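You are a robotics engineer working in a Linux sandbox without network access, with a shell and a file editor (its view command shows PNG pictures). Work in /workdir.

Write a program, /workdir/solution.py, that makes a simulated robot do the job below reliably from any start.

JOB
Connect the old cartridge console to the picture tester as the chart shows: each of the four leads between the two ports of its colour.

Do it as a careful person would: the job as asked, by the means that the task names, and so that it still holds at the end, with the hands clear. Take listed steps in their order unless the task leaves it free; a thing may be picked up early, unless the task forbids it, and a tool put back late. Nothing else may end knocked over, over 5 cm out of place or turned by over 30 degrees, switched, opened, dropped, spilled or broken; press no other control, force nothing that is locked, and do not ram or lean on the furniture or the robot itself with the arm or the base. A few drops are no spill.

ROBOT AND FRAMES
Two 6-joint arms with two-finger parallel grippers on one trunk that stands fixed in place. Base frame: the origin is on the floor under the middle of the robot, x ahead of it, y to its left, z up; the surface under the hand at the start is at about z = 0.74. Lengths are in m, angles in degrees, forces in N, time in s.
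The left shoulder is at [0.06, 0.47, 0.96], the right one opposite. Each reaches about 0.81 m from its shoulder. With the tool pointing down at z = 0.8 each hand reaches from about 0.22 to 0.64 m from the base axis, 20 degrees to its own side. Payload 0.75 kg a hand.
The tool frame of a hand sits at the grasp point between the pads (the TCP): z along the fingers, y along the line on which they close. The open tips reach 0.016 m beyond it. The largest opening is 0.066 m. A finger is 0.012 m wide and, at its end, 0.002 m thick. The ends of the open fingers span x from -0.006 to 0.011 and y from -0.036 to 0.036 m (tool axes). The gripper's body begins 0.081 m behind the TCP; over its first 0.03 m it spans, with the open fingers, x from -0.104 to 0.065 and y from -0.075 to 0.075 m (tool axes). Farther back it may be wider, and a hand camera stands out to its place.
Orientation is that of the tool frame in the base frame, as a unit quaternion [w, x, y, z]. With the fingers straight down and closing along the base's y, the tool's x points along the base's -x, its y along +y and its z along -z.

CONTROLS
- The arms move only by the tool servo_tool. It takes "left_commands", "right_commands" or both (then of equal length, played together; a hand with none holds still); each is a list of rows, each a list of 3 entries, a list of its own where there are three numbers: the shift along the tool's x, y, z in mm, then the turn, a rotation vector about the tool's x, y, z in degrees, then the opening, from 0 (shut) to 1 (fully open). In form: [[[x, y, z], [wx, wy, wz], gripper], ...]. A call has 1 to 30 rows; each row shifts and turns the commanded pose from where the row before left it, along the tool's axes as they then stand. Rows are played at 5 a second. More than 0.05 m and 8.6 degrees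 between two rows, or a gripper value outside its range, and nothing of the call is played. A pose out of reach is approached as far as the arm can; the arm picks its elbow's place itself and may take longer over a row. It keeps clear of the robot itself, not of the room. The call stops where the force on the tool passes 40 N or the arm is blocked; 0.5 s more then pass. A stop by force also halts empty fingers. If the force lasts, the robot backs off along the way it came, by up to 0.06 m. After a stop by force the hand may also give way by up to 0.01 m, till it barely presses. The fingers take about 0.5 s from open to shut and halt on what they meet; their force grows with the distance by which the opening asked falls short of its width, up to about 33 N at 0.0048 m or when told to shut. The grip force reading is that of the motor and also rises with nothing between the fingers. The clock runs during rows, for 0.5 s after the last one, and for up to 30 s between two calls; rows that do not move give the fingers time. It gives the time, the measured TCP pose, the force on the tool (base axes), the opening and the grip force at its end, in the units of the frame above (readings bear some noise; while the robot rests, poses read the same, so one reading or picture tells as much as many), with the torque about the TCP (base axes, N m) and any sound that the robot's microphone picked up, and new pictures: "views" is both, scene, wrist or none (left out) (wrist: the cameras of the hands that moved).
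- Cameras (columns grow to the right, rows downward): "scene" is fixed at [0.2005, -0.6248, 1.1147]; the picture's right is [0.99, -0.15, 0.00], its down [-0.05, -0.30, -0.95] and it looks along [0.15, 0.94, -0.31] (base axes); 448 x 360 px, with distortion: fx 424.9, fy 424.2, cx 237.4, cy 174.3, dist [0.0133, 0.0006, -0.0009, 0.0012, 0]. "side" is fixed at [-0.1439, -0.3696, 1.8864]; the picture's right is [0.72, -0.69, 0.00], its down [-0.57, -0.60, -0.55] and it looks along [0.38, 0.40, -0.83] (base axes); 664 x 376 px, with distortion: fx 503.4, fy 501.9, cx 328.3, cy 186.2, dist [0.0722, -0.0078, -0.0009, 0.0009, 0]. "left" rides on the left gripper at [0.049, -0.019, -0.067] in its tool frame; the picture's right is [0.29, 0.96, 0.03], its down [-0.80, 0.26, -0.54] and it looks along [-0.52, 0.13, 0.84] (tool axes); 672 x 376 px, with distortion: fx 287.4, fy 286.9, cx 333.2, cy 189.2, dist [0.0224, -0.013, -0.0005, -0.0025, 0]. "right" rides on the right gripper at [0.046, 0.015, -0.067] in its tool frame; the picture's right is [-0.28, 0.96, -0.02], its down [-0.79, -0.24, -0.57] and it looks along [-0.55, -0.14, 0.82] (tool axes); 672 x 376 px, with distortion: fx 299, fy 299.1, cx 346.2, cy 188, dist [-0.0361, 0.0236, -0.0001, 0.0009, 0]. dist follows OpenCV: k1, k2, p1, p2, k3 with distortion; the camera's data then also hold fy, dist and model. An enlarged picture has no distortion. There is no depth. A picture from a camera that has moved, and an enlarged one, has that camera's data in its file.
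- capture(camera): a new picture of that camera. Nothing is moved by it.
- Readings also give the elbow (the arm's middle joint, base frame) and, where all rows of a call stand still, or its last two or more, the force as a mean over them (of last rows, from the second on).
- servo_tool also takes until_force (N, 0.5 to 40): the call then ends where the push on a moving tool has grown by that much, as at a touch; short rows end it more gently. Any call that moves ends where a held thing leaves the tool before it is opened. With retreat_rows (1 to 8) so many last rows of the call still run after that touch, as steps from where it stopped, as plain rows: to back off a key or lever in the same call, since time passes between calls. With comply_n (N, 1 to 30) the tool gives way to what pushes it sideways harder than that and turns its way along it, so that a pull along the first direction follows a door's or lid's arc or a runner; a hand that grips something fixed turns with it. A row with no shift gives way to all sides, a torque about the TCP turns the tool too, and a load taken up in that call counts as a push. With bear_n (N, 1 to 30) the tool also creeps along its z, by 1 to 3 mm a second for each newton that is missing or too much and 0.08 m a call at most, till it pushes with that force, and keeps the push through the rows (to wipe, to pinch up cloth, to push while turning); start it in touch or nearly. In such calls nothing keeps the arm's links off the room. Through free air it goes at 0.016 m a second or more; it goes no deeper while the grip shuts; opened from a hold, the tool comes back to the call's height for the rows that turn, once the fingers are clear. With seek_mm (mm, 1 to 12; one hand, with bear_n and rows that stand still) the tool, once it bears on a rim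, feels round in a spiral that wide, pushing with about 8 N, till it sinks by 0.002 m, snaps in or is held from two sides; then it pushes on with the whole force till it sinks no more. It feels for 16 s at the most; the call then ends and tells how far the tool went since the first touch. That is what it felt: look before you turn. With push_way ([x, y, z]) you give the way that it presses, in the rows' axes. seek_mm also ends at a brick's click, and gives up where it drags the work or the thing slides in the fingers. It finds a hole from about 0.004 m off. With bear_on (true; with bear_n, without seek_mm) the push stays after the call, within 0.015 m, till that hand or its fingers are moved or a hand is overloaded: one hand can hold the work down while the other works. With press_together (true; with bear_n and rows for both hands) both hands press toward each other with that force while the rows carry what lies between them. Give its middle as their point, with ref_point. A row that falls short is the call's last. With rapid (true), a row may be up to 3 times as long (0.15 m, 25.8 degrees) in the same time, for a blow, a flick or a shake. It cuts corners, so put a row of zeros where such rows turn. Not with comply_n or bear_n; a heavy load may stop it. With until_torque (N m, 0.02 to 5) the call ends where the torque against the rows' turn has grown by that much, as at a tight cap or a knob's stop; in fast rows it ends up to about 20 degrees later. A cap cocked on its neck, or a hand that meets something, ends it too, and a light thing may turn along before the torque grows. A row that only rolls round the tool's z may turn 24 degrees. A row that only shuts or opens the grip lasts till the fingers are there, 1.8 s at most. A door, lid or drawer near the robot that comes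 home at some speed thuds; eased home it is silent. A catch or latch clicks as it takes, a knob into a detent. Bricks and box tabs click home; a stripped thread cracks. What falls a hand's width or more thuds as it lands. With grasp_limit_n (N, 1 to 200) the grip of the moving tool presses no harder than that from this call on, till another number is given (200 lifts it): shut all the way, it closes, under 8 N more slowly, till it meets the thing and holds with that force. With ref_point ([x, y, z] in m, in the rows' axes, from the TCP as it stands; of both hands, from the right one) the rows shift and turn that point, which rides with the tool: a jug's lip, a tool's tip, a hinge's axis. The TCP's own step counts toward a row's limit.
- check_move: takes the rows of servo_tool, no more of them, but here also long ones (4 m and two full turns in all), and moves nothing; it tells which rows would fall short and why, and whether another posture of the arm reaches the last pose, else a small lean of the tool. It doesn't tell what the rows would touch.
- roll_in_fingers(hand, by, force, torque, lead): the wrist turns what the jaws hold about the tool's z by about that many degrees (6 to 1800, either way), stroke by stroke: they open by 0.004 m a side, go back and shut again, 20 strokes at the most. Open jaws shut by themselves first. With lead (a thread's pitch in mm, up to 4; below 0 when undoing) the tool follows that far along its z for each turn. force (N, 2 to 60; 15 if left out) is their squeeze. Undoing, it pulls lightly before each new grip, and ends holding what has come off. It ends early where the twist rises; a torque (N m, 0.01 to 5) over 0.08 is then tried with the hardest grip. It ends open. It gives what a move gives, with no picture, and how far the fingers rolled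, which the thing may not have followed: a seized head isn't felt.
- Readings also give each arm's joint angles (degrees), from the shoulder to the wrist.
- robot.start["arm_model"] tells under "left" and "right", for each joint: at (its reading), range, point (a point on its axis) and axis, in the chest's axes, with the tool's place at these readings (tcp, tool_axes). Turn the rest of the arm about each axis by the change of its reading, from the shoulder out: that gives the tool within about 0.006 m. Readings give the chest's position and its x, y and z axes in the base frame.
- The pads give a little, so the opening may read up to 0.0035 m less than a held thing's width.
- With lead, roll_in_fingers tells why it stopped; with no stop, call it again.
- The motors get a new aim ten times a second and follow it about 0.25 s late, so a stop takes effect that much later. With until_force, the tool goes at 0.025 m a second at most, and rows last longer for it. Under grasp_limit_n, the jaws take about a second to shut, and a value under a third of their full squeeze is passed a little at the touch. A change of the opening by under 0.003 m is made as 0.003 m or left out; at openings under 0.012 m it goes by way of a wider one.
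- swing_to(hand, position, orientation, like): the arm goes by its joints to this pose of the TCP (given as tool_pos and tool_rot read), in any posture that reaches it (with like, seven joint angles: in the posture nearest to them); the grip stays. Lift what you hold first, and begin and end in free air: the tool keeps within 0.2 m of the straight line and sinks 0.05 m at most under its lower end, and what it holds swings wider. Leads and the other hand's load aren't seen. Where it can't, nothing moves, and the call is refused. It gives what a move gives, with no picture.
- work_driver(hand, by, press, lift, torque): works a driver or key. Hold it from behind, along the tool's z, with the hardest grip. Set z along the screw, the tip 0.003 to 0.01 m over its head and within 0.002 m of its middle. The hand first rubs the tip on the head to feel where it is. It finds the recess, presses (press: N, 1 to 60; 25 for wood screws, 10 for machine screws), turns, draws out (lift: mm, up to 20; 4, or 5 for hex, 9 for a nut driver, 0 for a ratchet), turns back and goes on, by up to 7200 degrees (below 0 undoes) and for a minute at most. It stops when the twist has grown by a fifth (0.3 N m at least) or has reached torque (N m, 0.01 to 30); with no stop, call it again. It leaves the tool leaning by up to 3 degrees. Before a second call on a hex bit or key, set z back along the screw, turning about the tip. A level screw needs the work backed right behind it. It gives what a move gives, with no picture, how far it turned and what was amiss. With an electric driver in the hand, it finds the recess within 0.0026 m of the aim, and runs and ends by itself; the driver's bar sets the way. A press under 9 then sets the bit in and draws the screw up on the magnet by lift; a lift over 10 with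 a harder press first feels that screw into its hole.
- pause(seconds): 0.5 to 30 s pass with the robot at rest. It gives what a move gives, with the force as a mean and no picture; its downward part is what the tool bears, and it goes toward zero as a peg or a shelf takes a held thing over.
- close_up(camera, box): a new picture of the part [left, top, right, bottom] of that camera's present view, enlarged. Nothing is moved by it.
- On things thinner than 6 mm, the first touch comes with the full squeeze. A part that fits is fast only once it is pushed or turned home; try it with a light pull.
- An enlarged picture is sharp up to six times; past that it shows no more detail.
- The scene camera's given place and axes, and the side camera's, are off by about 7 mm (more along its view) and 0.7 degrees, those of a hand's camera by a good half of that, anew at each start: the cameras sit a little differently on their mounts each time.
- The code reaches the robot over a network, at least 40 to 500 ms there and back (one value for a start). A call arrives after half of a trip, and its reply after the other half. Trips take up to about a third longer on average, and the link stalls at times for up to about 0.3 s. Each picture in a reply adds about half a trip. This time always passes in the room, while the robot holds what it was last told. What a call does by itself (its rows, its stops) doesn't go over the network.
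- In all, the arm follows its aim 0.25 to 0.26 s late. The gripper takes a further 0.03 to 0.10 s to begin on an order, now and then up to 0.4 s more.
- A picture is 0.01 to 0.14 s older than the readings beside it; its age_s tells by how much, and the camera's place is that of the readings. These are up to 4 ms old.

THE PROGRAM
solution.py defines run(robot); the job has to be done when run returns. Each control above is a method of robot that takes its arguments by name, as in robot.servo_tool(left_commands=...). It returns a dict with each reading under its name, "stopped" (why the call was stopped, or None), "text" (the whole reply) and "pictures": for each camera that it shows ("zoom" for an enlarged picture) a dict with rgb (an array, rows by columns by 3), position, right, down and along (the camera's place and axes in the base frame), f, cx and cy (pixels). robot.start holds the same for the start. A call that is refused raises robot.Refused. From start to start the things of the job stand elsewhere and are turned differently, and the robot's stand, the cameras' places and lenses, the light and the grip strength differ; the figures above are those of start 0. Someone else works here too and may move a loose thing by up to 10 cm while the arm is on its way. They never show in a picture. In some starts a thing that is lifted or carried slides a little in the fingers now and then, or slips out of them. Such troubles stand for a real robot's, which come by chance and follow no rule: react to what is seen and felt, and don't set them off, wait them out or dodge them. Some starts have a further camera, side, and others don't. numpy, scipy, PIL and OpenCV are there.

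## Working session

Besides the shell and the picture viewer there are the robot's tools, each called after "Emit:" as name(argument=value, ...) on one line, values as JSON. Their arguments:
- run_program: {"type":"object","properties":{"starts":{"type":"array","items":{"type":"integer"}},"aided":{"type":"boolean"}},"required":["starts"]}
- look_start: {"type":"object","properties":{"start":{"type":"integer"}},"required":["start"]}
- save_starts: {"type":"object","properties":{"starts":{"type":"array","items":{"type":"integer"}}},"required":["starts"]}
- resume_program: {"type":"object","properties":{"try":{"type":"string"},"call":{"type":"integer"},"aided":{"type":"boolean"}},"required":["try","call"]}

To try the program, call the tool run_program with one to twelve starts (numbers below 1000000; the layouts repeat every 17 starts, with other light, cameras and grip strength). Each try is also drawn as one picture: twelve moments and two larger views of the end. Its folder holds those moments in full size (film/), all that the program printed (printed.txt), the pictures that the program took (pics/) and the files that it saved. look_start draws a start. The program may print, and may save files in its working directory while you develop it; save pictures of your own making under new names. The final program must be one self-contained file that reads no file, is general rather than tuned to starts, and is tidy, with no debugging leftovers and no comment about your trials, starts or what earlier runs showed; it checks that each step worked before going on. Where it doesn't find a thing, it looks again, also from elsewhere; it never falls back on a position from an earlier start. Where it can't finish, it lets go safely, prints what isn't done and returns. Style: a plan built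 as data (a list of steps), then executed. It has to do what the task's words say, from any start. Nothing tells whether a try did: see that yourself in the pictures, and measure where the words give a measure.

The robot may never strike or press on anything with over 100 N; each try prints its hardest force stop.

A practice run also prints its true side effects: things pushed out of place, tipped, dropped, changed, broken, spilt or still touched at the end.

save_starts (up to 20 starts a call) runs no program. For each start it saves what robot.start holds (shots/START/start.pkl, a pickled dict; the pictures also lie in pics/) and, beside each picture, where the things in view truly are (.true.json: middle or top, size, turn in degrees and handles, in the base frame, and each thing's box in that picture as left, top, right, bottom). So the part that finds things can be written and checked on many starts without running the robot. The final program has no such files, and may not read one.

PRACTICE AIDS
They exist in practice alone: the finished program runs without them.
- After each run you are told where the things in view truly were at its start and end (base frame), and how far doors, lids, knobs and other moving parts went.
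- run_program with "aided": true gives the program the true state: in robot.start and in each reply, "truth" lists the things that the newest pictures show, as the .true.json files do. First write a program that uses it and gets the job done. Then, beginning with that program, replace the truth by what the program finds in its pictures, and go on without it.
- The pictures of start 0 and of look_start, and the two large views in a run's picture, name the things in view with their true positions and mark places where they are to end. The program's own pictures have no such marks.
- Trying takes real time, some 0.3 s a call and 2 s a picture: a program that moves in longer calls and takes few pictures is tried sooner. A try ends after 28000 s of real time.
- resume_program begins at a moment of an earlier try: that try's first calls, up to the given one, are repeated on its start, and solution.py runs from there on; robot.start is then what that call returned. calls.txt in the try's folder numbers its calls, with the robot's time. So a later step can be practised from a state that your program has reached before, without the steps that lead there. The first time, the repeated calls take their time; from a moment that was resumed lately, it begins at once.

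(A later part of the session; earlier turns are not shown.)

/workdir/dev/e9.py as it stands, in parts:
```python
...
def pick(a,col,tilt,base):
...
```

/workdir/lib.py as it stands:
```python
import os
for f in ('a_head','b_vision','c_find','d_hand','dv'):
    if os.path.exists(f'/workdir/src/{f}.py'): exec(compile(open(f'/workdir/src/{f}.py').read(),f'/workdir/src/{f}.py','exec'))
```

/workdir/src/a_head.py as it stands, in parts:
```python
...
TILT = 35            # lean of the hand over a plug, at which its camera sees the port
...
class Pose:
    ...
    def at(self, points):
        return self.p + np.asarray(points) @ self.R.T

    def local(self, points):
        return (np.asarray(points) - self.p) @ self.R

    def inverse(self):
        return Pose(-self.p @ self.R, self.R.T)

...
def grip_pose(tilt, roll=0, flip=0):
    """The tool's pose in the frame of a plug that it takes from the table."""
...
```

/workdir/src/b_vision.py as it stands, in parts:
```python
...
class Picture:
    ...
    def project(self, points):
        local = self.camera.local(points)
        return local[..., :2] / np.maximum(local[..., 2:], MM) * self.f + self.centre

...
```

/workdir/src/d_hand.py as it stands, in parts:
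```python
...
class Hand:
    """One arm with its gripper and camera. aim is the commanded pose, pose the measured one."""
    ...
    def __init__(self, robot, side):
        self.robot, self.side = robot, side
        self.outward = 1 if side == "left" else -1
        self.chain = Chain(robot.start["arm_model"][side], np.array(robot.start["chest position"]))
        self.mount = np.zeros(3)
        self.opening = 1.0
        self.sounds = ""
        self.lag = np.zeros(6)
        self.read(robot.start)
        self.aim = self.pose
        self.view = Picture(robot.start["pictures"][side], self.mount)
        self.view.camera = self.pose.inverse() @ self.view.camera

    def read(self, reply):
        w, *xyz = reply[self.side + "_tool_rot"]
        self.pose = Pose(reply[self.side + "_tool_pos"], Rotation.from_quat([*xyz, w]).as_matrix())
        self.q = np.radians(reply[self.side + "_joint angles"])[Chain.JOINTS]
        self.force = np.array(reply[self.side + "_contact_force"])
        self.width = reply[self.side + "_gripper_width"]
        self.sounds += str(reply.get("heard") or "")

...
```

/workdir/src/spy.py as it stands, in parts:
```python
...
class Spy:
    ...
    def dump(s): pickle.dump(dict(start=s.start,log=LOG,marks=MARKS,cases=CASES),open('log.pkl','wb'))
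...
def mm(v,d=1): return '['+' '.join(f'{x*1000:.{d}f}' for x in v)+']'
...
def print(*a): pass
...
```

```bash
cd /workdir && cat show.py; for p in "18 462" "18 525" "23 628" "25 595" "28 545"; do set -- $p; echo "## $1"; grep -B12 "#$2 SETBACK" runs/051_start$1/out.txt | cut -c1-150; done
```

```text
exec(open('lib.py').read())
D=pickle.load(open(f'runs/{sys.argv[1]}/log.pkl','rb'));L=D['log']
for n in sys.argv[2:]:
    l=L[int(n)-1];r=l['res'];a=l['args'];h=a.get('hand') or a.get('camera') or ('left' if 'left_commands' in a else 'right')
    if l['name']=='close_up': continue
    print(n,l['name'][:5],h[0],np.round(np.array(r[h+'_tool_pos'])*1000),'q',np.round(r[h+'_joint angles'])[Chain.JOINTS],'F',np.round(r[h+'_contact_force']),'w',r[h+'_gripper_width'],[x[:230] for x in r['text'].split('\n') if not x.startswith(('left_','right_','chest','t:','truth','heard'))][:2])
## 18
     sink [-0.3 -0.7 0.7] [-2 -2 1]
     sink [0.1 -0.5 0.5] [-7 -9 10]
  fingers 0 0
  #448 down err[0.5 -0.1 0.5] F[-3 2 11] toolz[35 7]  room20
  #449 shut 0.0099
  #455 panel [494 -70 779][-1.1 -2.0 5.6] [(115, 0.99), (36, 0.16), (34, 0.25), (38, 0.15), (115, 0.99)]
  #456 held [13.1 0.4 23.0] tilt 31.4 yaw 0.2 52 1.0 tip[-20.5 -16.6 69.2] ang[-2.9 1.0] F[1 1 2] f989
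  #456 roll 15
  #460 held [13.2 1.0 21.9] tilt 30.6 yaw 0.1 45 0.88 tip[-13.5 -0.5 2.0] ang[0.1 0.0] F[2 4 -1] f933
  #461 port d[-5.0 -0.3 2.4] 8 0.2 tip[-8.5 -0.1 -0.5] ang[0.1 0.1] F[2 4 -1]
  #461 port d[-0.7 2.9 -1.1] 5 0.23 tip[-12.8 -3.4 3.1] ang[0.1 0.0] F[2 4 -1]
  #462 panel None [(0, 0.0), (8, 0.29), (1, 0.01), (10, 0.38), (6, 0.43)]
  #462 SETBACK the port is not where it was
## 18
     sink [0.5 0.7 -0.5] [-5 -5 4]
     sink [0.4 0.9 -0.4] [0 4 12]
  fingers 0 0
  #509 down err[-0.9 0.5 -0.4] F[-2 -2 4] toolz[35 7]  room20
  #510 shut 0.0099
  #516 panel [492 -70 783][-3.6 -2.8 4.7] [(105, 1.0), (36, 0.14), (47, 0.21), (30, 0.12), (107, 0.99)]
  #517 held [14.0 0.1 23.0] tilt 33.4 yaw 0.1 56 1.0 tip[-19.6 -18.9 66.1] ang[-1.0 -1.8] F[0 0 1] f989
  #517 roll 15
  #523 held [14.2 0.6 22.6] tilt 33.7 yaw 0.4 53 0.93 tip[-12.8 -1.7 0.5] ang[0.4 -2.5] F[3 4 -3] f948
  #524 port d[-5.4 1.3 4.0] 16 0.33 tip[-7.3 -3.0 -3.5] ang[0.4 -2.5] F[3 4 -3]
  #524 port d[-2.5 -1.1 -1.1] 4 0.11 tip[-10.2 -0.6 1.6] ang[0.4 -2.5] F[3 4 -3]
  #525 panel None [(3, 0.02), (0, 0.0), (0, 0.0), (6, 0.22), (51, 0.88)]
  #525 SETBACK the port is not where it was
## 23
     sink [1.9 -0.3 2.9] [-4 -5 3]
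     sink [1.7 -0.5 2.9] [4 4 12]
  fingers 0 0
  #615 down err[-0.9 -0.8 3.1] F[-3 -4 2] toolz[35 -0]  room29
  #616 shut 0.0096
  #622 panel [486 -27 772][1.0 2.1 4.4] [(72, 0.95), (34, 0.13), (32, 0.2), (40, 0.16), (74, 1.0)]
  #623 held [15.2 -0.8 27.8] tilt 35.7 yaw -0.2 65 1.0 tip[-19.3 -19.8 55.5] ang[-0.4 0.9] F[0 1 0] f983
  #623 roll 15
  #626 held [15.5 -0.8 26.9] tilt 36.5 yaw -0.2 62 0.95 tip[-12.1 0.6 3.0] ang[0.5 -1.1] F[-3 -3 2] f1013
  #627 port d[-2.7 -2.6 5.6] 21 0.29 tip[-9.3 3.3 -2.6] ang[0.4 -0.9] F[-3 -3 2]
  #627 port d[6.1 -1.3 -4.9] 16 0.26 tip[-18.3 1.9 8.0] ang[0.5 -1.1] F[-3 -3 2]
  #628 panel None [(0, 0.0), (11, 0.05), (0, 0.0), (0, 0.0), (26, 1.0)]
  #628 SETBACK the port is not where it was
## 25
     sink [-1.4 0.2 4.9] [-3 -3 2]
     sink [-0.9 0.3 4.8] [-5 -3 8]
  fingers 0 0
  #579 down err[-0.5 -0.8 4.8] F[-6 -4 8] toolz[35 7]  room26
  #580 shut 0.0093
  #586 panel [460 -26 763][1.5 0.2 -10.5] [(89, 0.97), (26, 0.17), (13, 0.05), (0, 0.0), (88, 0.98)]
  #587 held [12.3 -1.1 29.4] tilt 37.7 yaw -0.7 62 1.0 tip[-14.8 -32.6 52.4] ang[1.8 -2.0] F[0 1 2] f837
  #587 roll 35
  #593 held [12.2 -0.9 28.5] tilt 37.0 yaw -0.2 57 0.95 tip[-12.7 -1.0 3.0] ang[-2.1 -2.4] F[-0 -0 0] f899
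  #594 port d[-7.1 -8.0 6.5] 15 0.21 tip[-5.5 7.0 -3.5] ang[-2.2 -2.4] F[-0 -0 0]
  #594 port d[4.0 -3.9 -1.0] 4 0.11 tip[-16.7 3.0 4.0] ang[-2.1 -2.4] F[-0 -0 0]
  #595 panel None [(0, 0.0), (7, 0.08), (3, 0.01), (0, 0.0), (2, 0.01)]
  #595 SETBACK the port is not where it was
## 28
     sink [0.5 -0.3 0.9] [-2 -3 2]
     sink [-0.0 -0.3 -0.5] [-2 -3 3]
     sink [0.2 -0.2 -0.6] [-4 -6 9]
  #530 down err[0.2 4.2 2.2] F[0 2 11] toolz[35 -0]  room20
  #531 shut 0.0098
  #537 panel [456 -128 765][-0.6 1.9 22.4] [(213, 0.98), (213, 0.98), (214, 0.99), (67, 0.33), (214, 0.99)]
  #538 held [14.4 -0.2 25.3] tilt 36.2 yaw 0.3 64 1.0 tip[-26.5 13.6 56.4] ang[-1.7 0.4] F[0 -0 2] f955
  #538 roll -15
  #543 held [14.5 0.2 25.2] tilt 36.3 yaw 0.4 64 1.0 tip[-12.1 -0.5 3.1] ang[-0.5 -0.8] F[3 2 -3] f963
  #544 port d[-2.4 3.1 -1.6] 19 0.17 tip[-9.8 -3.5 4.7] ang[-0.5 -0.8] F[3 2 -3]
  #544 port d[-1.9 3.1 -2.5] 21 0.18 tip[-10.3 -3.5 5.7] ang[-0.5 -0.8] F[3 2 -3]
  #545 panel None [(5, 0.03), (10, 0.06), (5, 0.06), (11, 0.05), (0, 0.0)]
  #545 SETBACK the port is not where it was
```

```bash
cd /workdir && cat > pick.py <<'EOF'
import sys,pickle,glob,cv2,numpy as np
# usage: pick.py cols width RUN  s:n,n,n s:n ...
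cols,w,run=int(sys.argv[1]),int(sys.argv[2]),sys.argv[3];ims=[]
for a in sys.argv[4:]:
    s,ns=a.split(':');D=pickle.load(open(f'runs/{run}_start{s}/log.pkl','rb'))
    for n in map(int,ns.split(',')):
        l=D['log'][n-1];ms=[m for m in D['marks'] if m[0]==n];tag=(ms[0][1] if ms else l['tag'])+' #%d'%n
        im=cv2.cvtColor(l['res']['pictures']['zoom']['rgb'],cv2.COLOR_RGB2BGR)
        for m in ms[:1]:
            for k in m[2]:
                for (x,y),gd,v in zip(k['xy'],k['good'],k['visible']):
                    if v: cv2.circle(im,(int(x*16),int(y*16)),14,(0,255,0) if gd else (255,0,255),-1,cv2.LINE_AA,4)
        h=w*378//672;k=min(w/im.shape[1],h/im.shape[0]);im=cv2.resize(im,None,fx=k,fy=k,interpolation=cv2.INTER_AREA)[:h,:w]
        im=np.pad(im,((0,h-im.shape[0]),(0,w-im.shape[1]),(0,0)));cv2.putText(im,s+' '+tag,(3,12),0,.4,(0,255,0),1);ims.append(im)
while len(ims)%cols: ims.append(ims[0]*0)
cv2.imwrite('v/a.png',np.vstack([np.hstack(ims[i:i+cols]) for i in range(0,len(ims),cols)]))
EOF
python3 pick.py 3 560 051 18:455,461,462 25:586,594,595 28:537,544,545 23:622,627,628
```

```text
(no output)
```

View /workdir/v/a.png

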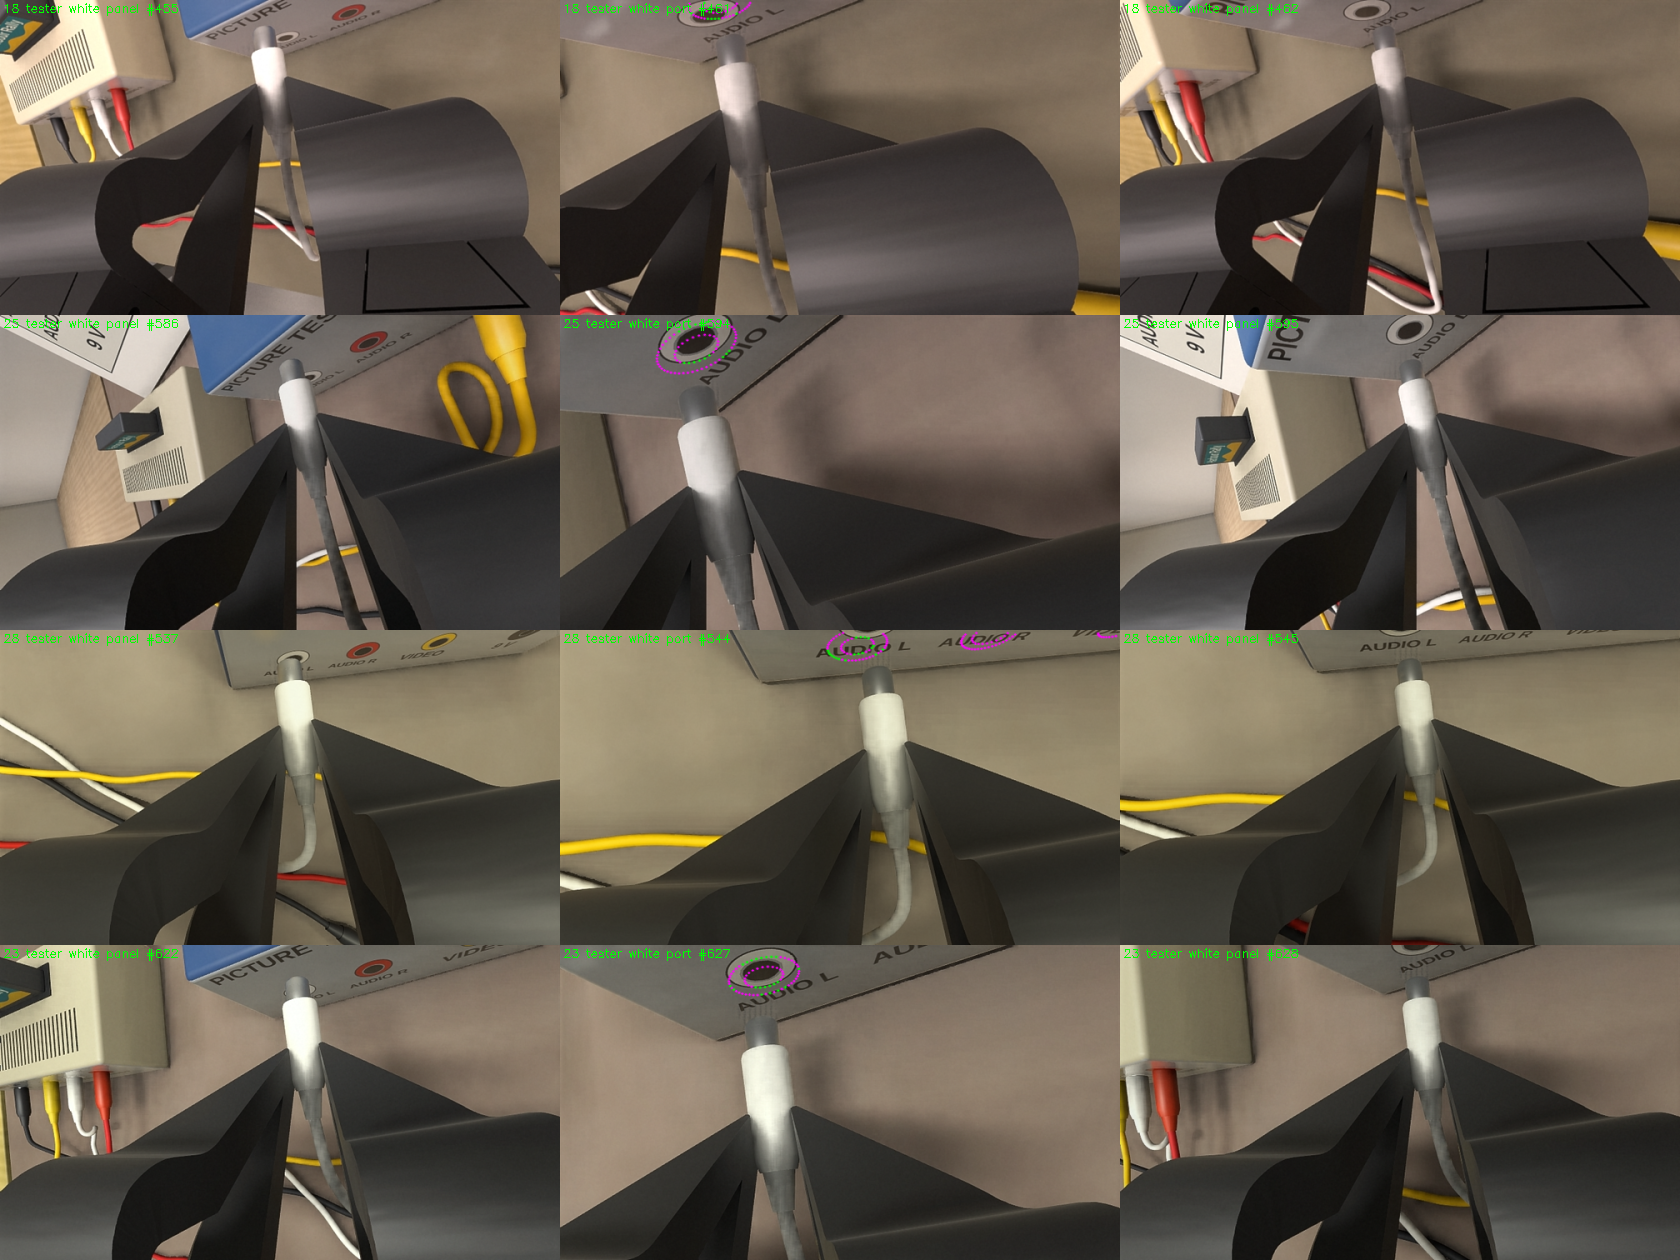

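```bash
cd /workdir && cat lib.py && ls shots | tr '\n' ' ' && cat > t27.py <<'EOF'
exec(open('lib.py').read())
import types
S={}
for d in glob.glob('shots/*'): S[int(d.split('/')[1])]=pickle.load(open(d+'/start.pkl','rb'))
for d in glob.glob('runs/05[1]*')+glob.glob('runs/048*'): S[int(d.split('start')[1])]=pickle.load(open(d+'/log.pkl','rb'))['start']
pickle.dump(S,open('/tmp/starts.pkl','wb'))
for s in sorted(S):
    o=[]
    for side in('left','right'):
        h=Hand(types.SimpleNamespace(start=S[s]),side);P=grip_pose(TILT).inverse()
        px=h.view.project(P.at(np.array([[.00785,0,0],[.01785,0,0],[.00785,.04,0],[.00785,-.04,0]])))
        e=P.local(h.view.camera.p)-[.00785,0,0]
        o.append(f'{side} tip {px[0].round()} +10mm {px[1,1]:.0f} l/r40 {px[2,1]:.0f} {px[3,1]:.0f} eye{mm(e,0)}')
    print(s,*o)
EOF
python3 t27.py
```

```text
import os
for f in ('a_head','b_vision','c_find','d_hand','dv'):
    if os.path.exists(f'/workdir/src/{f}.py'): exec(compile(open(f'/workdir/src/{f}.py').read(),f'/workdir/src/{f}.py','exec'))
0 1 10 11 12 13 14 15 16 17 2 20 26 3 30 4 43 47 5 6 60 7 8 9 900011 Traceback (most recent call last):
  File "/workdir/t27.py", line 13, in <module>
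    o.append(f'{side} tip {px[0].round()} +10mm {px[1,1]:.0f} l/r40 {px[2,1]:.0f} {px[3,1]:.0f} eye{mm(e,0)}')
                                                                                                    ^^
NameError: name 'mm' is not defined. Did you mean: 'MM'?
```

```bash
cd /workdir && sed -i 's/eye{mm(e,0)}/eye{(e*1000).round()}/' t27.py && python3 t27.py | tr -s ' ' | tr -d '.'
```

```text
0 left tip [375 117] +10mm 90 l/r40 81 150 eye[-33 20 95] right tip [315 86] +10mm 55 l/r40 120 47 eye[-35 -15 93]
1 left tip [364 104] +10mm 74 l/r40 60 143 eye[-30 20 102] right tip [305 81] +10mm 49 l/r40 112 46 eye[-31 -15 102]
2 left tip [373 97] +10mm 71 l/r40 64 128 eye[-34 17 101] right tip [307 104] +10mm 71 l/r40 128 78 eye[-30 -15 98]
3 left tip [343 94] +10mm 66 l/r40 68 116 eye[-35 17 94] right tip [324 92] +10mm 62 l/r40 113 69 eye[-29 -15 99]
4 left tip [345 71] +10mm 38 l/r40 29 107 eye[-31 13 99] right tip [348 52] +10mm 16 l/r40 78 22 eye[-36 -11 97]
5 left tip [363 106] +10mm 79 l/r40 85 126 eye[-36 20 95] right tip [343 103] +10mm 76 l/r40 138 65 eye[-35 -10 97]
6 left tip [359 53] +10mm 17 l/r40 24 79 eye[-34 18 97] right tip [273 112] +10mm 81 l/r40 151 69 eye[-31 -18 95]
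7 left tip [328 55] +10mm 19 l/r40 12 91 eye[-31 10 99] right tip [317 104] +10mm 71 l/r40 137 66 eye[-31 -13 95]
8 left tip [334 88] +10mm 60 l/r40 42 126 eye[-36 15 97] right tip [308 61] +10mm 26 l/r40 95 22 eye[-34 -12 99]
9 left tip [376 74] +10mm 40 l/r40 40 105 eye[-35 8 94] right tip [358 69] +10mm 34 l/r40 97 36 eye[-34 -8 96]
10 left tip [338 83] +10mm 49 l/r40 43 117 eye[-30 19 102] right tip [330 53] +10mm 20 l/r40 77 25 eye[-34 -12 99]
11 left tip [361 95] +10mm 66 l/r40 59 128 eye[-29 16 104] right tip [360 68] +10mm 38 l/r40 91 40 eye[-34 -10 97]
12 left tip [344 59] +10mm 23 l/r40 35 79 eye[-29 14 95] right tip [338 82] +10mm 47 l/r40 104 56 eye[-30 -8 97]
13 left tip [343 36] +10mm 1 l/r40 -1 66 eye[-36 17 92] right tip [314 82] +10mm 53 l/r40 124 31 eye[-33 -12 94]
14 left tip [362 72] +10mm 40 l/r40 24 112 eye[-31 18 98] right tip [311 96] +10mm 69 l/r40 133 53 eye[-31 -19 101]
15 left tip [385 57] +10mm 23 l/r40 19 92 eye[-35 20 95] right tip [330 110] +10mm 81 l/r40 138 78 eye[-28 -10 102]
16 left tip [399 39] +10mm 2 l/r40 -13 85 eye[-34 19 99] right tip [324 72] +10mm 40 l/r40 106 33 eye[-35 -12 93]
17 left tip [384 65] +10mm 33 l/r40 37 91 eye[-35 20 95] right tip [324 61] +10mm 30 l/r40 85 35 eye[-30 -8 100]
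18 left tip [364 115] +10mm 87 l/r40 85 142 eye[-29 13 98] right tip [305 40] +10mm 4 l/r40 70 6 eye[-37 -17 92]
19 left tip [333 97] +10mm 70 l/r40 74 117 eye[-34 13 99] right tip [316 54] +10mm 18 l/r40 96 6 eye[-32 -12 94]
20 left tip [384 62] +10mm 30 l/r40 36 86 eye[-37 20 92] right tip [341 40] +10mm 3 l/r40 86 -16 eye[-36 -10 94]
22 left tip [372 100] +10mm 71 l/r40 82 117 eye[-30 21 99] right tip [313 61] +10mm 30 l/r40 95 23 eye[-33 -9 96]
23 left tip [347 53] +10mm 21 l/r40 5 95 eye[-31 12 101] right tip [350 49] +10mm 12 l/r40 76 16 eye[-35 -14 94]
24 left tip [351 82] +10mm 49 l/r40 59 102 eye[-33 12 97] right tip [348 109] +10mm 79 l/r40 139 74 eye[-34 -14 98]
25 left tip [351 131] +10mm 107 l/r40 107 152 eye[-28 16 103] right tip [360 67] +10mm 33 l/r40 105 21 eye[-35 -7 95]
26 left tip [353 56] +10mm 22 l/r40 33 76 eye[-34 18 100] right tip [294 108] +10mm 77 l/r40 143 68 eye[-32 -19 94]
28 left tip [383 96] +10mm 65 l/r40 75 116 eye[-30 21 103] right tip [341 47] +10mm 10 l/r40 73 16 eye[-35 -9 96]
30 left tip [374 62] +10mm 28 l/r40 18 102 eye[-35 10 95] right tip [278 85] +10mm 54 l/r40 119 48 eye[-35 -13 98]
34 left tip [333 77] +10mm 47 l/r40 37 112 eye[-31 17 102] right tip [318 103] +10mm 73 l/r40 133 69 eye[-32 -11 95]
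43 left tip [332 101] +10mm 69 l/r40 71 127 eye[-32 13 96] right tip [287 105] +10mm 74 l/r40 143 62 eye[-34 -17 98]
47 left tip [342 40] +10mm 6 l/r40 7 68 eye[-34 15 94] right tip [331 116] +10mm 90 l/r40 138 92 eye[-30 -9 102]
60 left tip [367 65] +10mm 35 l/r40 21 103 eye[-36 12 94] right tip [365 75] +10mm 46 l/r40 99 47 eye[-35 -11 98]
900011 left tip [354 93] +10mm 64 l/r40 58 125 eye[-32 10 96] right tip [364 78] +10mm 46 l/r40 108 42 eye[-32 -7 96]
```

```bash
cd /workdir && awk '/#628 SETBACK/{f=1} f' runs/051_start23/out.txt | awk '/ roll /{g=1} g' | grep -E 'held|port|push|seated' | head -34 | cut -c1-120; python3 pick.py 2 800 051 25:594 23:627
```

```text
  #689 held [13.1 -0.2 23.5] tilt 36.2 yaw 0.7 42 0.78 tip[-12.6 0.0 4.9] ang[-0.1 -0.6] F[-3 -4 1] f1032
  #690 port d[1.3 -1.0 1.2] 58 0.81 tip[-14.1 1.0 3.8] ang[-0.0 -0.9] F[-3 -4 1]
  #696 port d[0.2 0.4 1.2] 87 0.72 tip[-3.7 -2.1 -3.6] ang[0.0 -0.5] F[2 -0 -2]
  #705 held [12.9 -0.8 24.7] tilt 35.8 yaw 0.6 56 1.0 tip[-0.8 1.4 -2.5] ang[-0.1 0.4] F[-0 4 1] f1008
  #706 port d[-0.3 0.3 0.3] 88 0.72 tip[-0.6 1.2 -2.4] ang[-0.1 0.5] F[-0 4 1]
  #715 held [13.0 -0.3 25.0] tilt 35.1 yaw 0.4 58 1.0 tip[-0.5 0.1 -1.9] ang[-0.0 0.8] F[-3 -0 -4] f1024
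  #716 port d[-0.2 -0.3 0.2] 93 0.73 tip[-0.3 0.4 -1.9] ang[-0.1 1.0] F[-3 -0 -4]
  #725 held [12.8 -0.5 24.7] tilt 35.1 yaw 0.6 55 0.98 tip[0.8 0.5 0.8] ang[-0.0 0.5] F[-3 -2 -0] f1024
  #726 port d[-0.3 0.5 0.2] 96 0.79 tip[1.1 0.0 0.8] ang[-0.0 0.6] F[-3 -2 -0]
  #727 push 0 tip[2.5 0.0 -0.2] ang[0.7 0.5] F[-4 -2 4] ([0.536, -0.012, 0.787], -84.0, 0)
  #728 held [13.1 -0.4 24.1] tilt 33.1 yaw 0.9 56 1.0 tip[2.4 -0.4 0.6] ang[-0.2 2.3] F[-4 -2 4] f1016
  #729 port d[-0.2 -0.1 -0.0] 85 0.79 tip[2.5 -0.3 0.7] ang[-0.2 2.4] F[-4 -2 4]
  #730 push 1 tip[2.9 -0.3 0.7] ang[-1.7 1.9] F[-4 -0 4] ([0.536, -0.012, 0.787], -84.0, 0)
  #731 held [13.3 -0.5 24.3] tilt 33.6 yaw 0.1 57 1.0 tip[3.1 -0.1 0.6] ang[-0.7 1.6] F[-4 -0 4] f1016
  #732 port d[0.2 0.1 -0.1] 84 0.79 tip[3.0 -0.3 0.7] ang[-0.8 1.6] F[-4 -0 4]
  #733 push 2 tip[3.6 -0.8 1.7] ang[1.2 2.2] F[-1 3 -3] ([0.536, -0.012, 0.787], -84.0, 0)
  #734 held [12.8 -0.5 24.6] tilt 34.6 yaw -0.0 56 1.0 tip[3.5 -0.5 1.0] ang[1.5 1.3] F[-1 3 -3] f1000
  #735 port d[-0.2 -0.2 0.2] 76 0.78 tip[3.7 -0.3 0.8] ang[1.5 1.3] F[-1 3 -3]
  #736 push 3 tip[5.0 -1.5 2.1] ang[0.4 1.1] F[-1 3 -5] ([0.536, -0.013, 0.787], -83.0, 0)
  #736 seated tip[5.0 -1.5 2.1] ang[0.4 1.1] F[-1 3 -5] ([0.536, -0.013, 0.787], -83.0, 0)
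  #767 held [13.3 -0.9 29.4] tilt 35.5 yaw -0.4 65 1.0 tip[-21.6 -2.0 63.6] ang[-0.6 0.5] F[0 1 1] f947
  #772 held [13.5 -1.0 28.9] tilt 35.5 yaw -0.4 65 1.0 tip[-11.6 -0.7 4.1] ang[0.0 -1.0] F[3 3 -1] f1007
  #773 port d[2.4 -0.6 4.0] 128 0.89 tip[-14.0 -0.1 0.2] ang[0.1 -1.2] F[3 3 -1]
  #776 port d[0.0 0.2 0.2] 152 0.9 tip[-3.5 0.6 -0.3] ang[0.1 -0.4] F[-3 -4 1]
  #785 held [13.5 -0.7 29.0] tilt 35.4 yaw -0.3 65 1.0 tip[0.8 -0.5 -1.6] ang[-0.1 0.3] F[-1 -0 -2] f999
  #786 port d[0.0 -0.0 0.1] 152 0.95 tip[0.8 -0.4 -1.7] ang[-0.1 0.4] F[-1 -0 -2]
  #795 held [13.6 -0.7 29.0] tilt 35.1 yaw -0.1 65 1.0 tip[1.7 1.0 -0.6] ang[-0.5 -0.0] F[-3 -2 -4] f999
  #796 port d[-0.1 0.3 0.0] 157 0.98 tip[1.8 0.6 -0.6] ang[-0.5 0.0] F[-3 -2 -4]
  #797 push 0 tip[3.5 0.2 0.5] ang[0.2 0.2] F[-3 -0 -3] ([0.536, -0.013, 0.787], -83.0, 0)
  #798 held [12.7 -1.0 29.6] tilt 37.5 yaw 0.5 65 1.0 tip[3.2 0.7 -0.9] ang[-0.0 -2.3] F[-3 -0 -3] f1006
  #799 port d[-0.2 0.4 0.1] 161 0.99 tip[3.4 0.3 -0.9] ang[-0.0 -2.3] F[-3 -0 -3]
  #800 push 1 tip[6.8 -1.4 7.2] ang[-0.1 -1.8] F[-4 -3 -4] ([0.536, -0.013, 0.787], -83.0, 0)
  #801 held [5.9 -1.3 33.4] tilt 52.7 yaw -1.2 47 1.0 tip[3.1 0.5 -1.6] ang[3.9 -16.3] F[-4 -3 -4] f1023
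  #802 port d[-0.3 0.0 -0.2] 152 0.99 tip[3.4 0.5 -1.4] ang[3.9 -16.3] F[-4 -3 -4]
```

View /workdir/v/a.png

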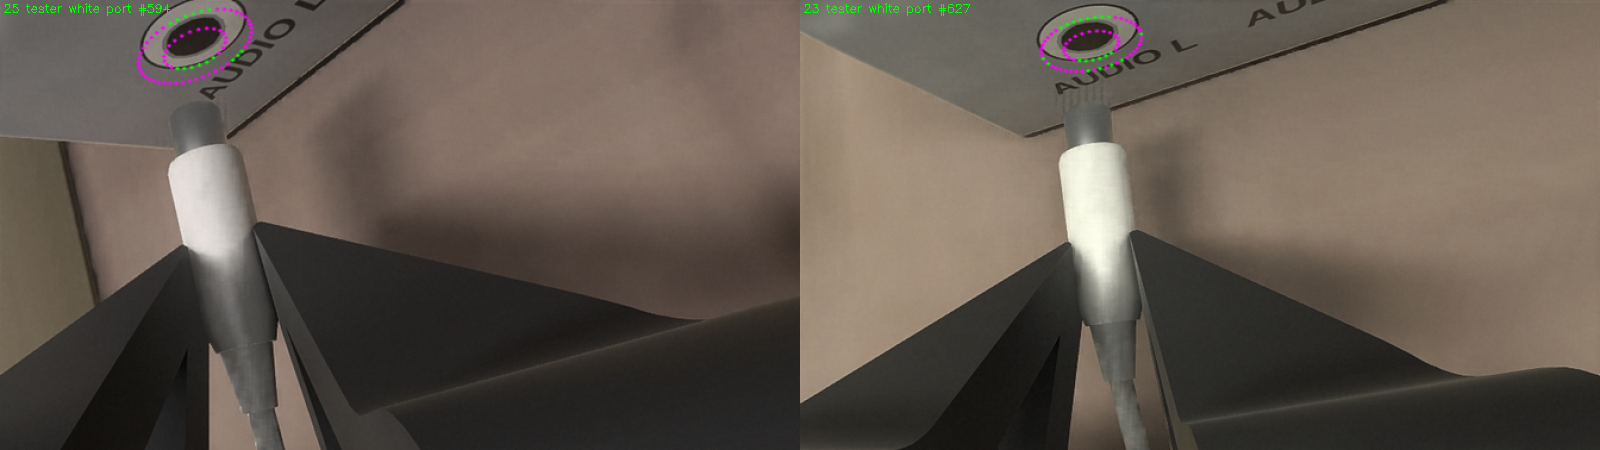

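```bash
cd /workdir && for p in "23 816 19" "26 461 14" "26 777 12" "28 289 16" "19 576 14"; do set -- $p; echo "## $1"; grep -B$3 "#$2 SETBACK" runs/051_start$1/out.txt | grep -v sink| cut -c1-125; done; python3 show.py 051_start23 800 812 815 816;  python3 show.py 051_start26 459 460 461 776 777; python3 show.py 051_start28 287 288 289; python3 show.py 051_start19 575 576
```

```text
## 23
  #795 held [13.6 -0.7 29.0] tilt 35.1 yaw -0.1 65 1.0 tip[1.7 1.0 -0.6] ang[-0.5 -0.0] F[-3 -2 -4] f999
  #796 port d[-0.1 0.3 0.0] 157 0.98 tip[1.8 0.6 -0.6] ang[-0.5 0.0] F[-3 -2 -4]
  #797 push 0 tip[3.5 0.2 0.5] ang[0.2 0.2] F[-3 -0 -3] ([0.536, -0.013, 0.787], -83.0, 0)
  #798 held [12.7 -1.0 29.6] tilt 37.5 yaw 0.5 65 1.0 tip[3.2 0.7 -0.9] ang[-0.0 -2.3] F[-3 -0 -3] f1006
  #799 port d[-0.2 0.4 0.1] 161 0.99 tip[3.4 0.3 -0.9] ang[-0.0 -2.3] F[-3 -0 -3]
  #800 push 1 tip[6.8 -1.4 7.2] ang[-0.1 -1.8] F[-4 -3 -4] ([0.536, -0.013, 0.787], -83.0, 0)
  #801 held [5.9 -1.3 33.4] tilt 52.7 yaw -1.2 47 1.0 tip[3.1 0.5 -1.6] ang[3.9 -16.3] F[-4 -3 -4] f1023
  #802 port d[-0.3 0.0 -0.2] 152 0.99 tip[3.4 0.5 -1.4] ang[3.9 -16.3] F[-4 -3 -4]
  #803 push 2 tip[5.0 2.2 -6.5] ang[3.0 -16.5] F[-3 2 2] ([0.536, -0.013, 0.787], -83.0, 0)
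  #804 held [6.9 -0.3 29.2] tilt 41.1 yaw 0.8 39 1.0 tip[3.7 0.2 -1.3] ang[-0.6 -5.6] F[-3 2 2] f1154
  #805 port d[-0.1 -0.2 -0.1] 153 0.97 tip[3.8 0.4 -1.2] ang[-0.7 -5.5] F[-3 2 2]
  #806 push 3 tip[5.5 -1.7 4.3] ang[0.5 -5.0] F[-1 -0 -4] ([0.536, -0.013, 0.787], -83.0, 0)
  #807 held [2.8 -1.4 31.3] tilt 52.7 yaw -1.8 26 1.0 tip[3.1 0.6 -1.1] ang[5.0 -15.8] F[-1 -0 -4] f1086
  #808 port d[0.0 0.2 0.3] 153 0.98 tip[3.1 0.4 -1.4] ang[5.1 -15.9] F[-1 -0 -4]
  #809 push 4 tip[4.2 2.4 -7.7] ang[3.6 -16.6] F[-3 2 2] ([0.536, -0.013, 0.787], -83.0, 0)
  #810 held [-0.3 -1.3 39.5] tilt 38.6 yaw 2.5 28 0.65 tip[6.8 2.7 -14.3] ang[-2.8 -3.6] F[-3 2 2] f1156
  #811 port d[-0.0 -0.1 -0.0] 167 0.97 tip[6.8 2.8 -14.3] ang[-2.9 -3.5] F[-3 2 2]
   #815 EVENT ('the arm woul', 'short by 0.008')
   #816 EVENT ('joint 5 at i', 'short by 0.019')
  #816 SETBACK the right arm cannot get there
## 26
  fingers 0 0
  #451 down err[-0.5 1.0 -0.8] F[1 1 12] toolz[35 -7]  room27
  #452 shut 0.0097
  #458 panel [384 -159 767][0.7 -0.2 -5.3] [(230, 0.87), (230, 0.87), (228, 0.86), (231, 0.87), (229, 0.86)]
  #459 held [14.8 0.3 25.0] tilt 33.9 yaw 0.3 65 1.0 tip[-22.7 -0.6 69.6] ang[-0.9 0.8] F[0 1 1] f1035
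  #459 roll 0
   #460 EVENT ('the arm woul', 'short by 0.004')
   #461 EVENT ('the arm woul', 'short by 0.013')
  #461 SETBACK the right arm cannot get there
## 26
  #759 port d[0.4 0.3 -0.1] 94 0.88 tip[4.2 0.1 0.2] ang[-0.8 -4.6] F[-5 -2 -0]
  #760 push 2 tip[6.4 0.8 0.2] ang[1.0 -4.2] F[-3 1 -0] ([0.434, -0.164, 0.773], -96.0, 0)
  #761 held [13.0 0.6 25.5] tilt 35.5 yaw 0.6 59 1.0 tip[6.4 1.0 0.1] ang[0.9 -0.8] F[-3 1 -0] f1035
  #762 port d[0.4 0.9 -0.0] 94 0.89 tip[5.4 0.2 0.0] ang[1.4 -0.6] F[-3 1 -0]
   #763 EVENT servo_tool snap None
  #763 push 3 tip[7.1 -1.1 4.7] ang[1.4 -0.4] F[-1 0 -7] ([0.434, -0.164, 0.773], -96.0, 0)
  #763 seated tip[7.1 -1.1 4.7] ang[1.4 -0.4] F[-1 0 -7] ([0.434, -0.164, 0.773], -96.0, 0)
== tester red t=966
  #771 survey red None []
  #773 survey red [204 -326 743] -98 [(65, 0.82), (33, 0.7)]
  #776 lying red [199 -325 737] -97 [(65, 0.87), (38, 0.74)]
   #777 EVENT ('the arm woul', 'short by 0.021')
  #777 SETBACK the right arm cannot get there
## 28
  #272 steer tip[2.0 -0.2 -1.7] ang[-0.4 -0.4] F[3 -2 -3]
  #273 steer tip[2.0 -0.2 -1.6] ang[-0.2 -0.4] F[-2 -0 -3]
  #274 held [13.5 0.2 24.9] tilt 35.0 yaw -0.1 60 1.0 tip[2.2 -0.4 -1.6] ang[-0.4 -0.5] F[-2 -0 -3] f1132
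  #275 port d[-0.1 -0.1 0.1] 63 1.0 tip[2.3 -0.3 -1.7] ang[-0.4 -0.5] F[-2 -0 -3]
  #276 push 0 tip[4.5 -1.4 2.5] ang[0.9 0.3] F[-9 1 2] ([0.516, 0.179, 0.786], -99.0, 0)
  #277 held [11.3 0.4 27.4] tilt 42.9 yaw 0.0 56 0.98 tip[4.1 -0.5 -2.0] ang[2.6 -7.4] F[-9 1 2] f1132
  #278 port d[-0.8 -0.5 -0.3] 55 1.0 tip[5.3 0.0 -1.6] ang[2.3 -7.3] F[-9 1 2]
  #279 push 1 tip[8.0 2.0 -1.3] ang[2.1 -7.2] F[-3 -1 -0] ([0.517, 0.18, 0.786], -100.0, 0)
  #280 held [10.7 0.1 27.9] tilt 38.8 yaw -0.1 56 0.98 tip[7.9 2.3 -1.2] ang[1.2 -3.2] F[-3 -1 -0] f1208
  #281 port d[0.9 2.2 0.0] 54 1.0 tip[5.9 0.1 -1.5] ang[2.1 -3.2] F[-3 -1 -0]
  #282 push 2 tip[5.6 -0.4 0.6] ang[0.5 -3.5] F[-1 1 -6] ([0.516, 0.18, 0.786], -100.0, 0)
  #283 held [9.3 0.7 29.2] tilt 41.2 yaw 1.2 49 0.94 tip[5.2 -0.6 -1.7] ang[-0.1 -6.1] F[-1 1 -6] f1197
  #284 port d[-0.9 -0.7 0.0] 52 1.0 tip[6.4 0.0 -1.6] ang[-0.4 -6.1] F[-1 1 -6]
   #287 EVENT ('the arm woul', 'short by 0.003')
   #288 EVENT ('the arm woul', 'short by 0.01')
   #289 EVENT ('the arm woul', 'short by 0.02')
  #289 SETBACK the left arm cannot get there
## 19
  #561 port d[-0.1 0.1 -0.1] 124 0.98 tip[3.0 -0.2 -0.2] ang[-2.0 -1.8] F[-4 -2 -2]
  #562 push 6 tip[3.9 -0.2 0.9] ang[-0.7 -2.4] F[-6 -2 1] ([0.521, 0.006, 0.784], -109.0, 0)
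  #563 held [8.1 0.4 28.4] tilt 39.6 yaw 0.5 43 1.0 tip[3.6 -0.3 -0.8] ang[-1.2 -5.0] F[-6 -2 1] f1014
  #564 port d[-0.0 -0.0 -0.4] 123 0.98 tip[3.6 -0.3 -0.5] ang[-1.2 -4.9] F[-6 -2 1]
  #565 push 7 tip[4.8 -0.0 -0.4] ang[-2.2 -4.6] F[-5 -1 3] ([0.521, 0.006, 0.784], -109.0, 0)
  #566 held [7.5 0.3 27.9] tilt 38.9 yaw 0.7 40 1.0 tip[4.2 0.0 -0.2] ang[-2.3 -3.8] F[-5 -1 3] f1024
  #567 port d[-0.1 0.3 -0.2] 123 1.0 tip[4.3 -0.3 -0.1] ang[-2.3 -3.8] F[-5 -1 3]
  #568 push 8 tip[5.6 -0.4 0.1] ang[-0.5 -4.2] F[-7 0 2] ([0.521, 0.006, 0.784], -109.0, 0)
  #569 held [7.1 0.4 27.7] tilt 39.2 yaw 1.0 37 1.0 tip[5.2 -0.6 0.0] ang[-0.9 -4.5] F[-7 0 2] f1024
  #570 port d[0.2 -0.3 0.0] 118 0.97 tip[5.0 -0.3 -0.0] ang[-0.9 -4.6] F[-7 0 2]
  #571 push 9 tip[6.7 0.0 -0.0] ang[-2.4 -4.0] F[-1 -3 3] ([0.521, 0.006, 0.784], -109.0, 0)
  #572 held [8.5 0.5 28.9] tilt 34.0 yaw -0.9 39 0.85 tip[8.6 0.3 0.4] ang[0.6 0.6] F[-1 -3 3] f1014
  #573 port d[-0.3 0.2 -0.0] 107 0.91 tip[9.0 0.1 0.4] ang[0.6 0.5] F[-1 -3 3]
   #576 EVENT ("the arm can'", 'short by 0.018')
  #576 SETBACK the left arm cannot get there
800 servo r [462. -48. 800.] q [ 53.  42.  85. -42.  29. -96.] F [-4. -3. -4.] w 0.0096 ["right joints allow a turn about the tool's z of: [270.0, -80.0]", 'stops so far: 1, the hardest at 40 N']
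812 servo r [466. -45. 794.] q [ 53.  44.  83. -42.  30. -96.] F [-1. -2.  5.] w 0.0094 ["right joints allow a turn about the tool's z of: [270.0, -80.0]", 'stops so far: 1, the hardest at 40 N']
815 servo r [358. -53. 902.] q [  76.   64.   62.  -89.  112. -162.] F [0. 7. 4.] w 0.0234 ["right hand out of reach, approached as far as the arm can: row 9 (row 9: the arm would meet the robot's body; short by 0.008 m and 3.0 degrees)", "right joints allow a turn about the tool's z of: [330.0, -10.0]"]
816 servo r [ 407. -137.  991.] q [  63.   57.   69. -102.  125. -151.] F [ 2.  6. -3.] w 0.0234 ['right hand out of reach, approached as far as the arm can: row 7 (row 7: joint 5 at its end (1 is at the shoulder); short by 0.019 m and 4.0 degrees)', "right joints allow a turn about the tool's z of: [320.0, -20.0]"]
460 servo r [ 321. -231.  806.] q [ 60.  18. 131. -60.  37. -66.] F [-2. -2.  2.] w 0.0097 ["right hand out of reach, approached as far as the arm can: row 2 (row 2: the arm would meet the robot's body; short by 0.004 m and 1.0 degrees)", "right joints allow a turn about the tool's z of: [0.0, -110.0]"]
461 servo r [ 322. -231.  805.] q [ 60.  18. 130. -60.  37. -66.] F [-1. -1.  4.] w 0.0097 ["right hand out of reach, approached as far as the arm can: row 1 (row 1: the arm would meet the robot's body; short by 0.013 m and 1.0 degrees)", "right joints allow a turn about the tool's z of: [0.0, 0.0]"]
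777 servo r [ 219. -312.  794.] q [ 32.  15. 135.  19.  52. -65.] F [ 0. -1.  2.] w 0.0661 ["right hand out of reach, approached as far as the arm can: row 2 (row 2: the arm would meet the robot's body; short by 0.021 m and 1.0 degrees)", "right joints allow a turn about the tool's z of: [240.0, -110.0]"]
287 servo l [346. 191. 827.] q [ 73.  44. 108. -74.  85. -93.] F [-0.  3.  2.] w 0.0234 ["left hand out of reach, approached as far as the arm can: row 8 (row 8: the arm would meet the robot's body; short by 0.003 m and 1.0 degrees)", "left joints allow a turn about the tool's z of: [80.0, -260.0]"]
288 servo l [346. 191. 827.] q [ 73.  44. 108. -74.  85. -93.] F [-0.  3.  2.] w 0.0234 ["left hand out of reach, approached as far as the arm can: row 1 (row 1: the arm would meet the robot's body; short by 0.01 m and 7.0 degrees)", "left joints allow a turn about the tool's z of: [80.0, -260.0]"]
289 servo l [346. 191. 827.] q [ 73.  44. 108. -74.  85. -93.] F [-0.  2.  2.] w 0.0234 ["left hand out of reach, approached as far as the arm can: row 1 (row 1: the arm would meet the robot's body; short by 0.02 m and 7.0 degrees)", "left joints allow a turn about the tool's z of: [80.0, -260.0]"]
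575 servo l [442.   8. 792.] q [  53.   43.   86.  -30.   16. -116.] F [ 1. -2.  0.] w 0.0234 ["left joints allow a turn about the tool's z of: [50.0, -290.0]"]
576 servo l [431.  31. 788.] q [ 53.  40.  97. -81.   8. -60.] F [ 0. -4. -2.] w 0.0234 ["left hand out of reach, approached as far as the arm can: row 2 (row 2: the arm can't take that pose from this posture; short by 0.018 m and 5.0 degrees)", "left joints allow a turn about the tool's z of: [120.0, -240.0]"]
```

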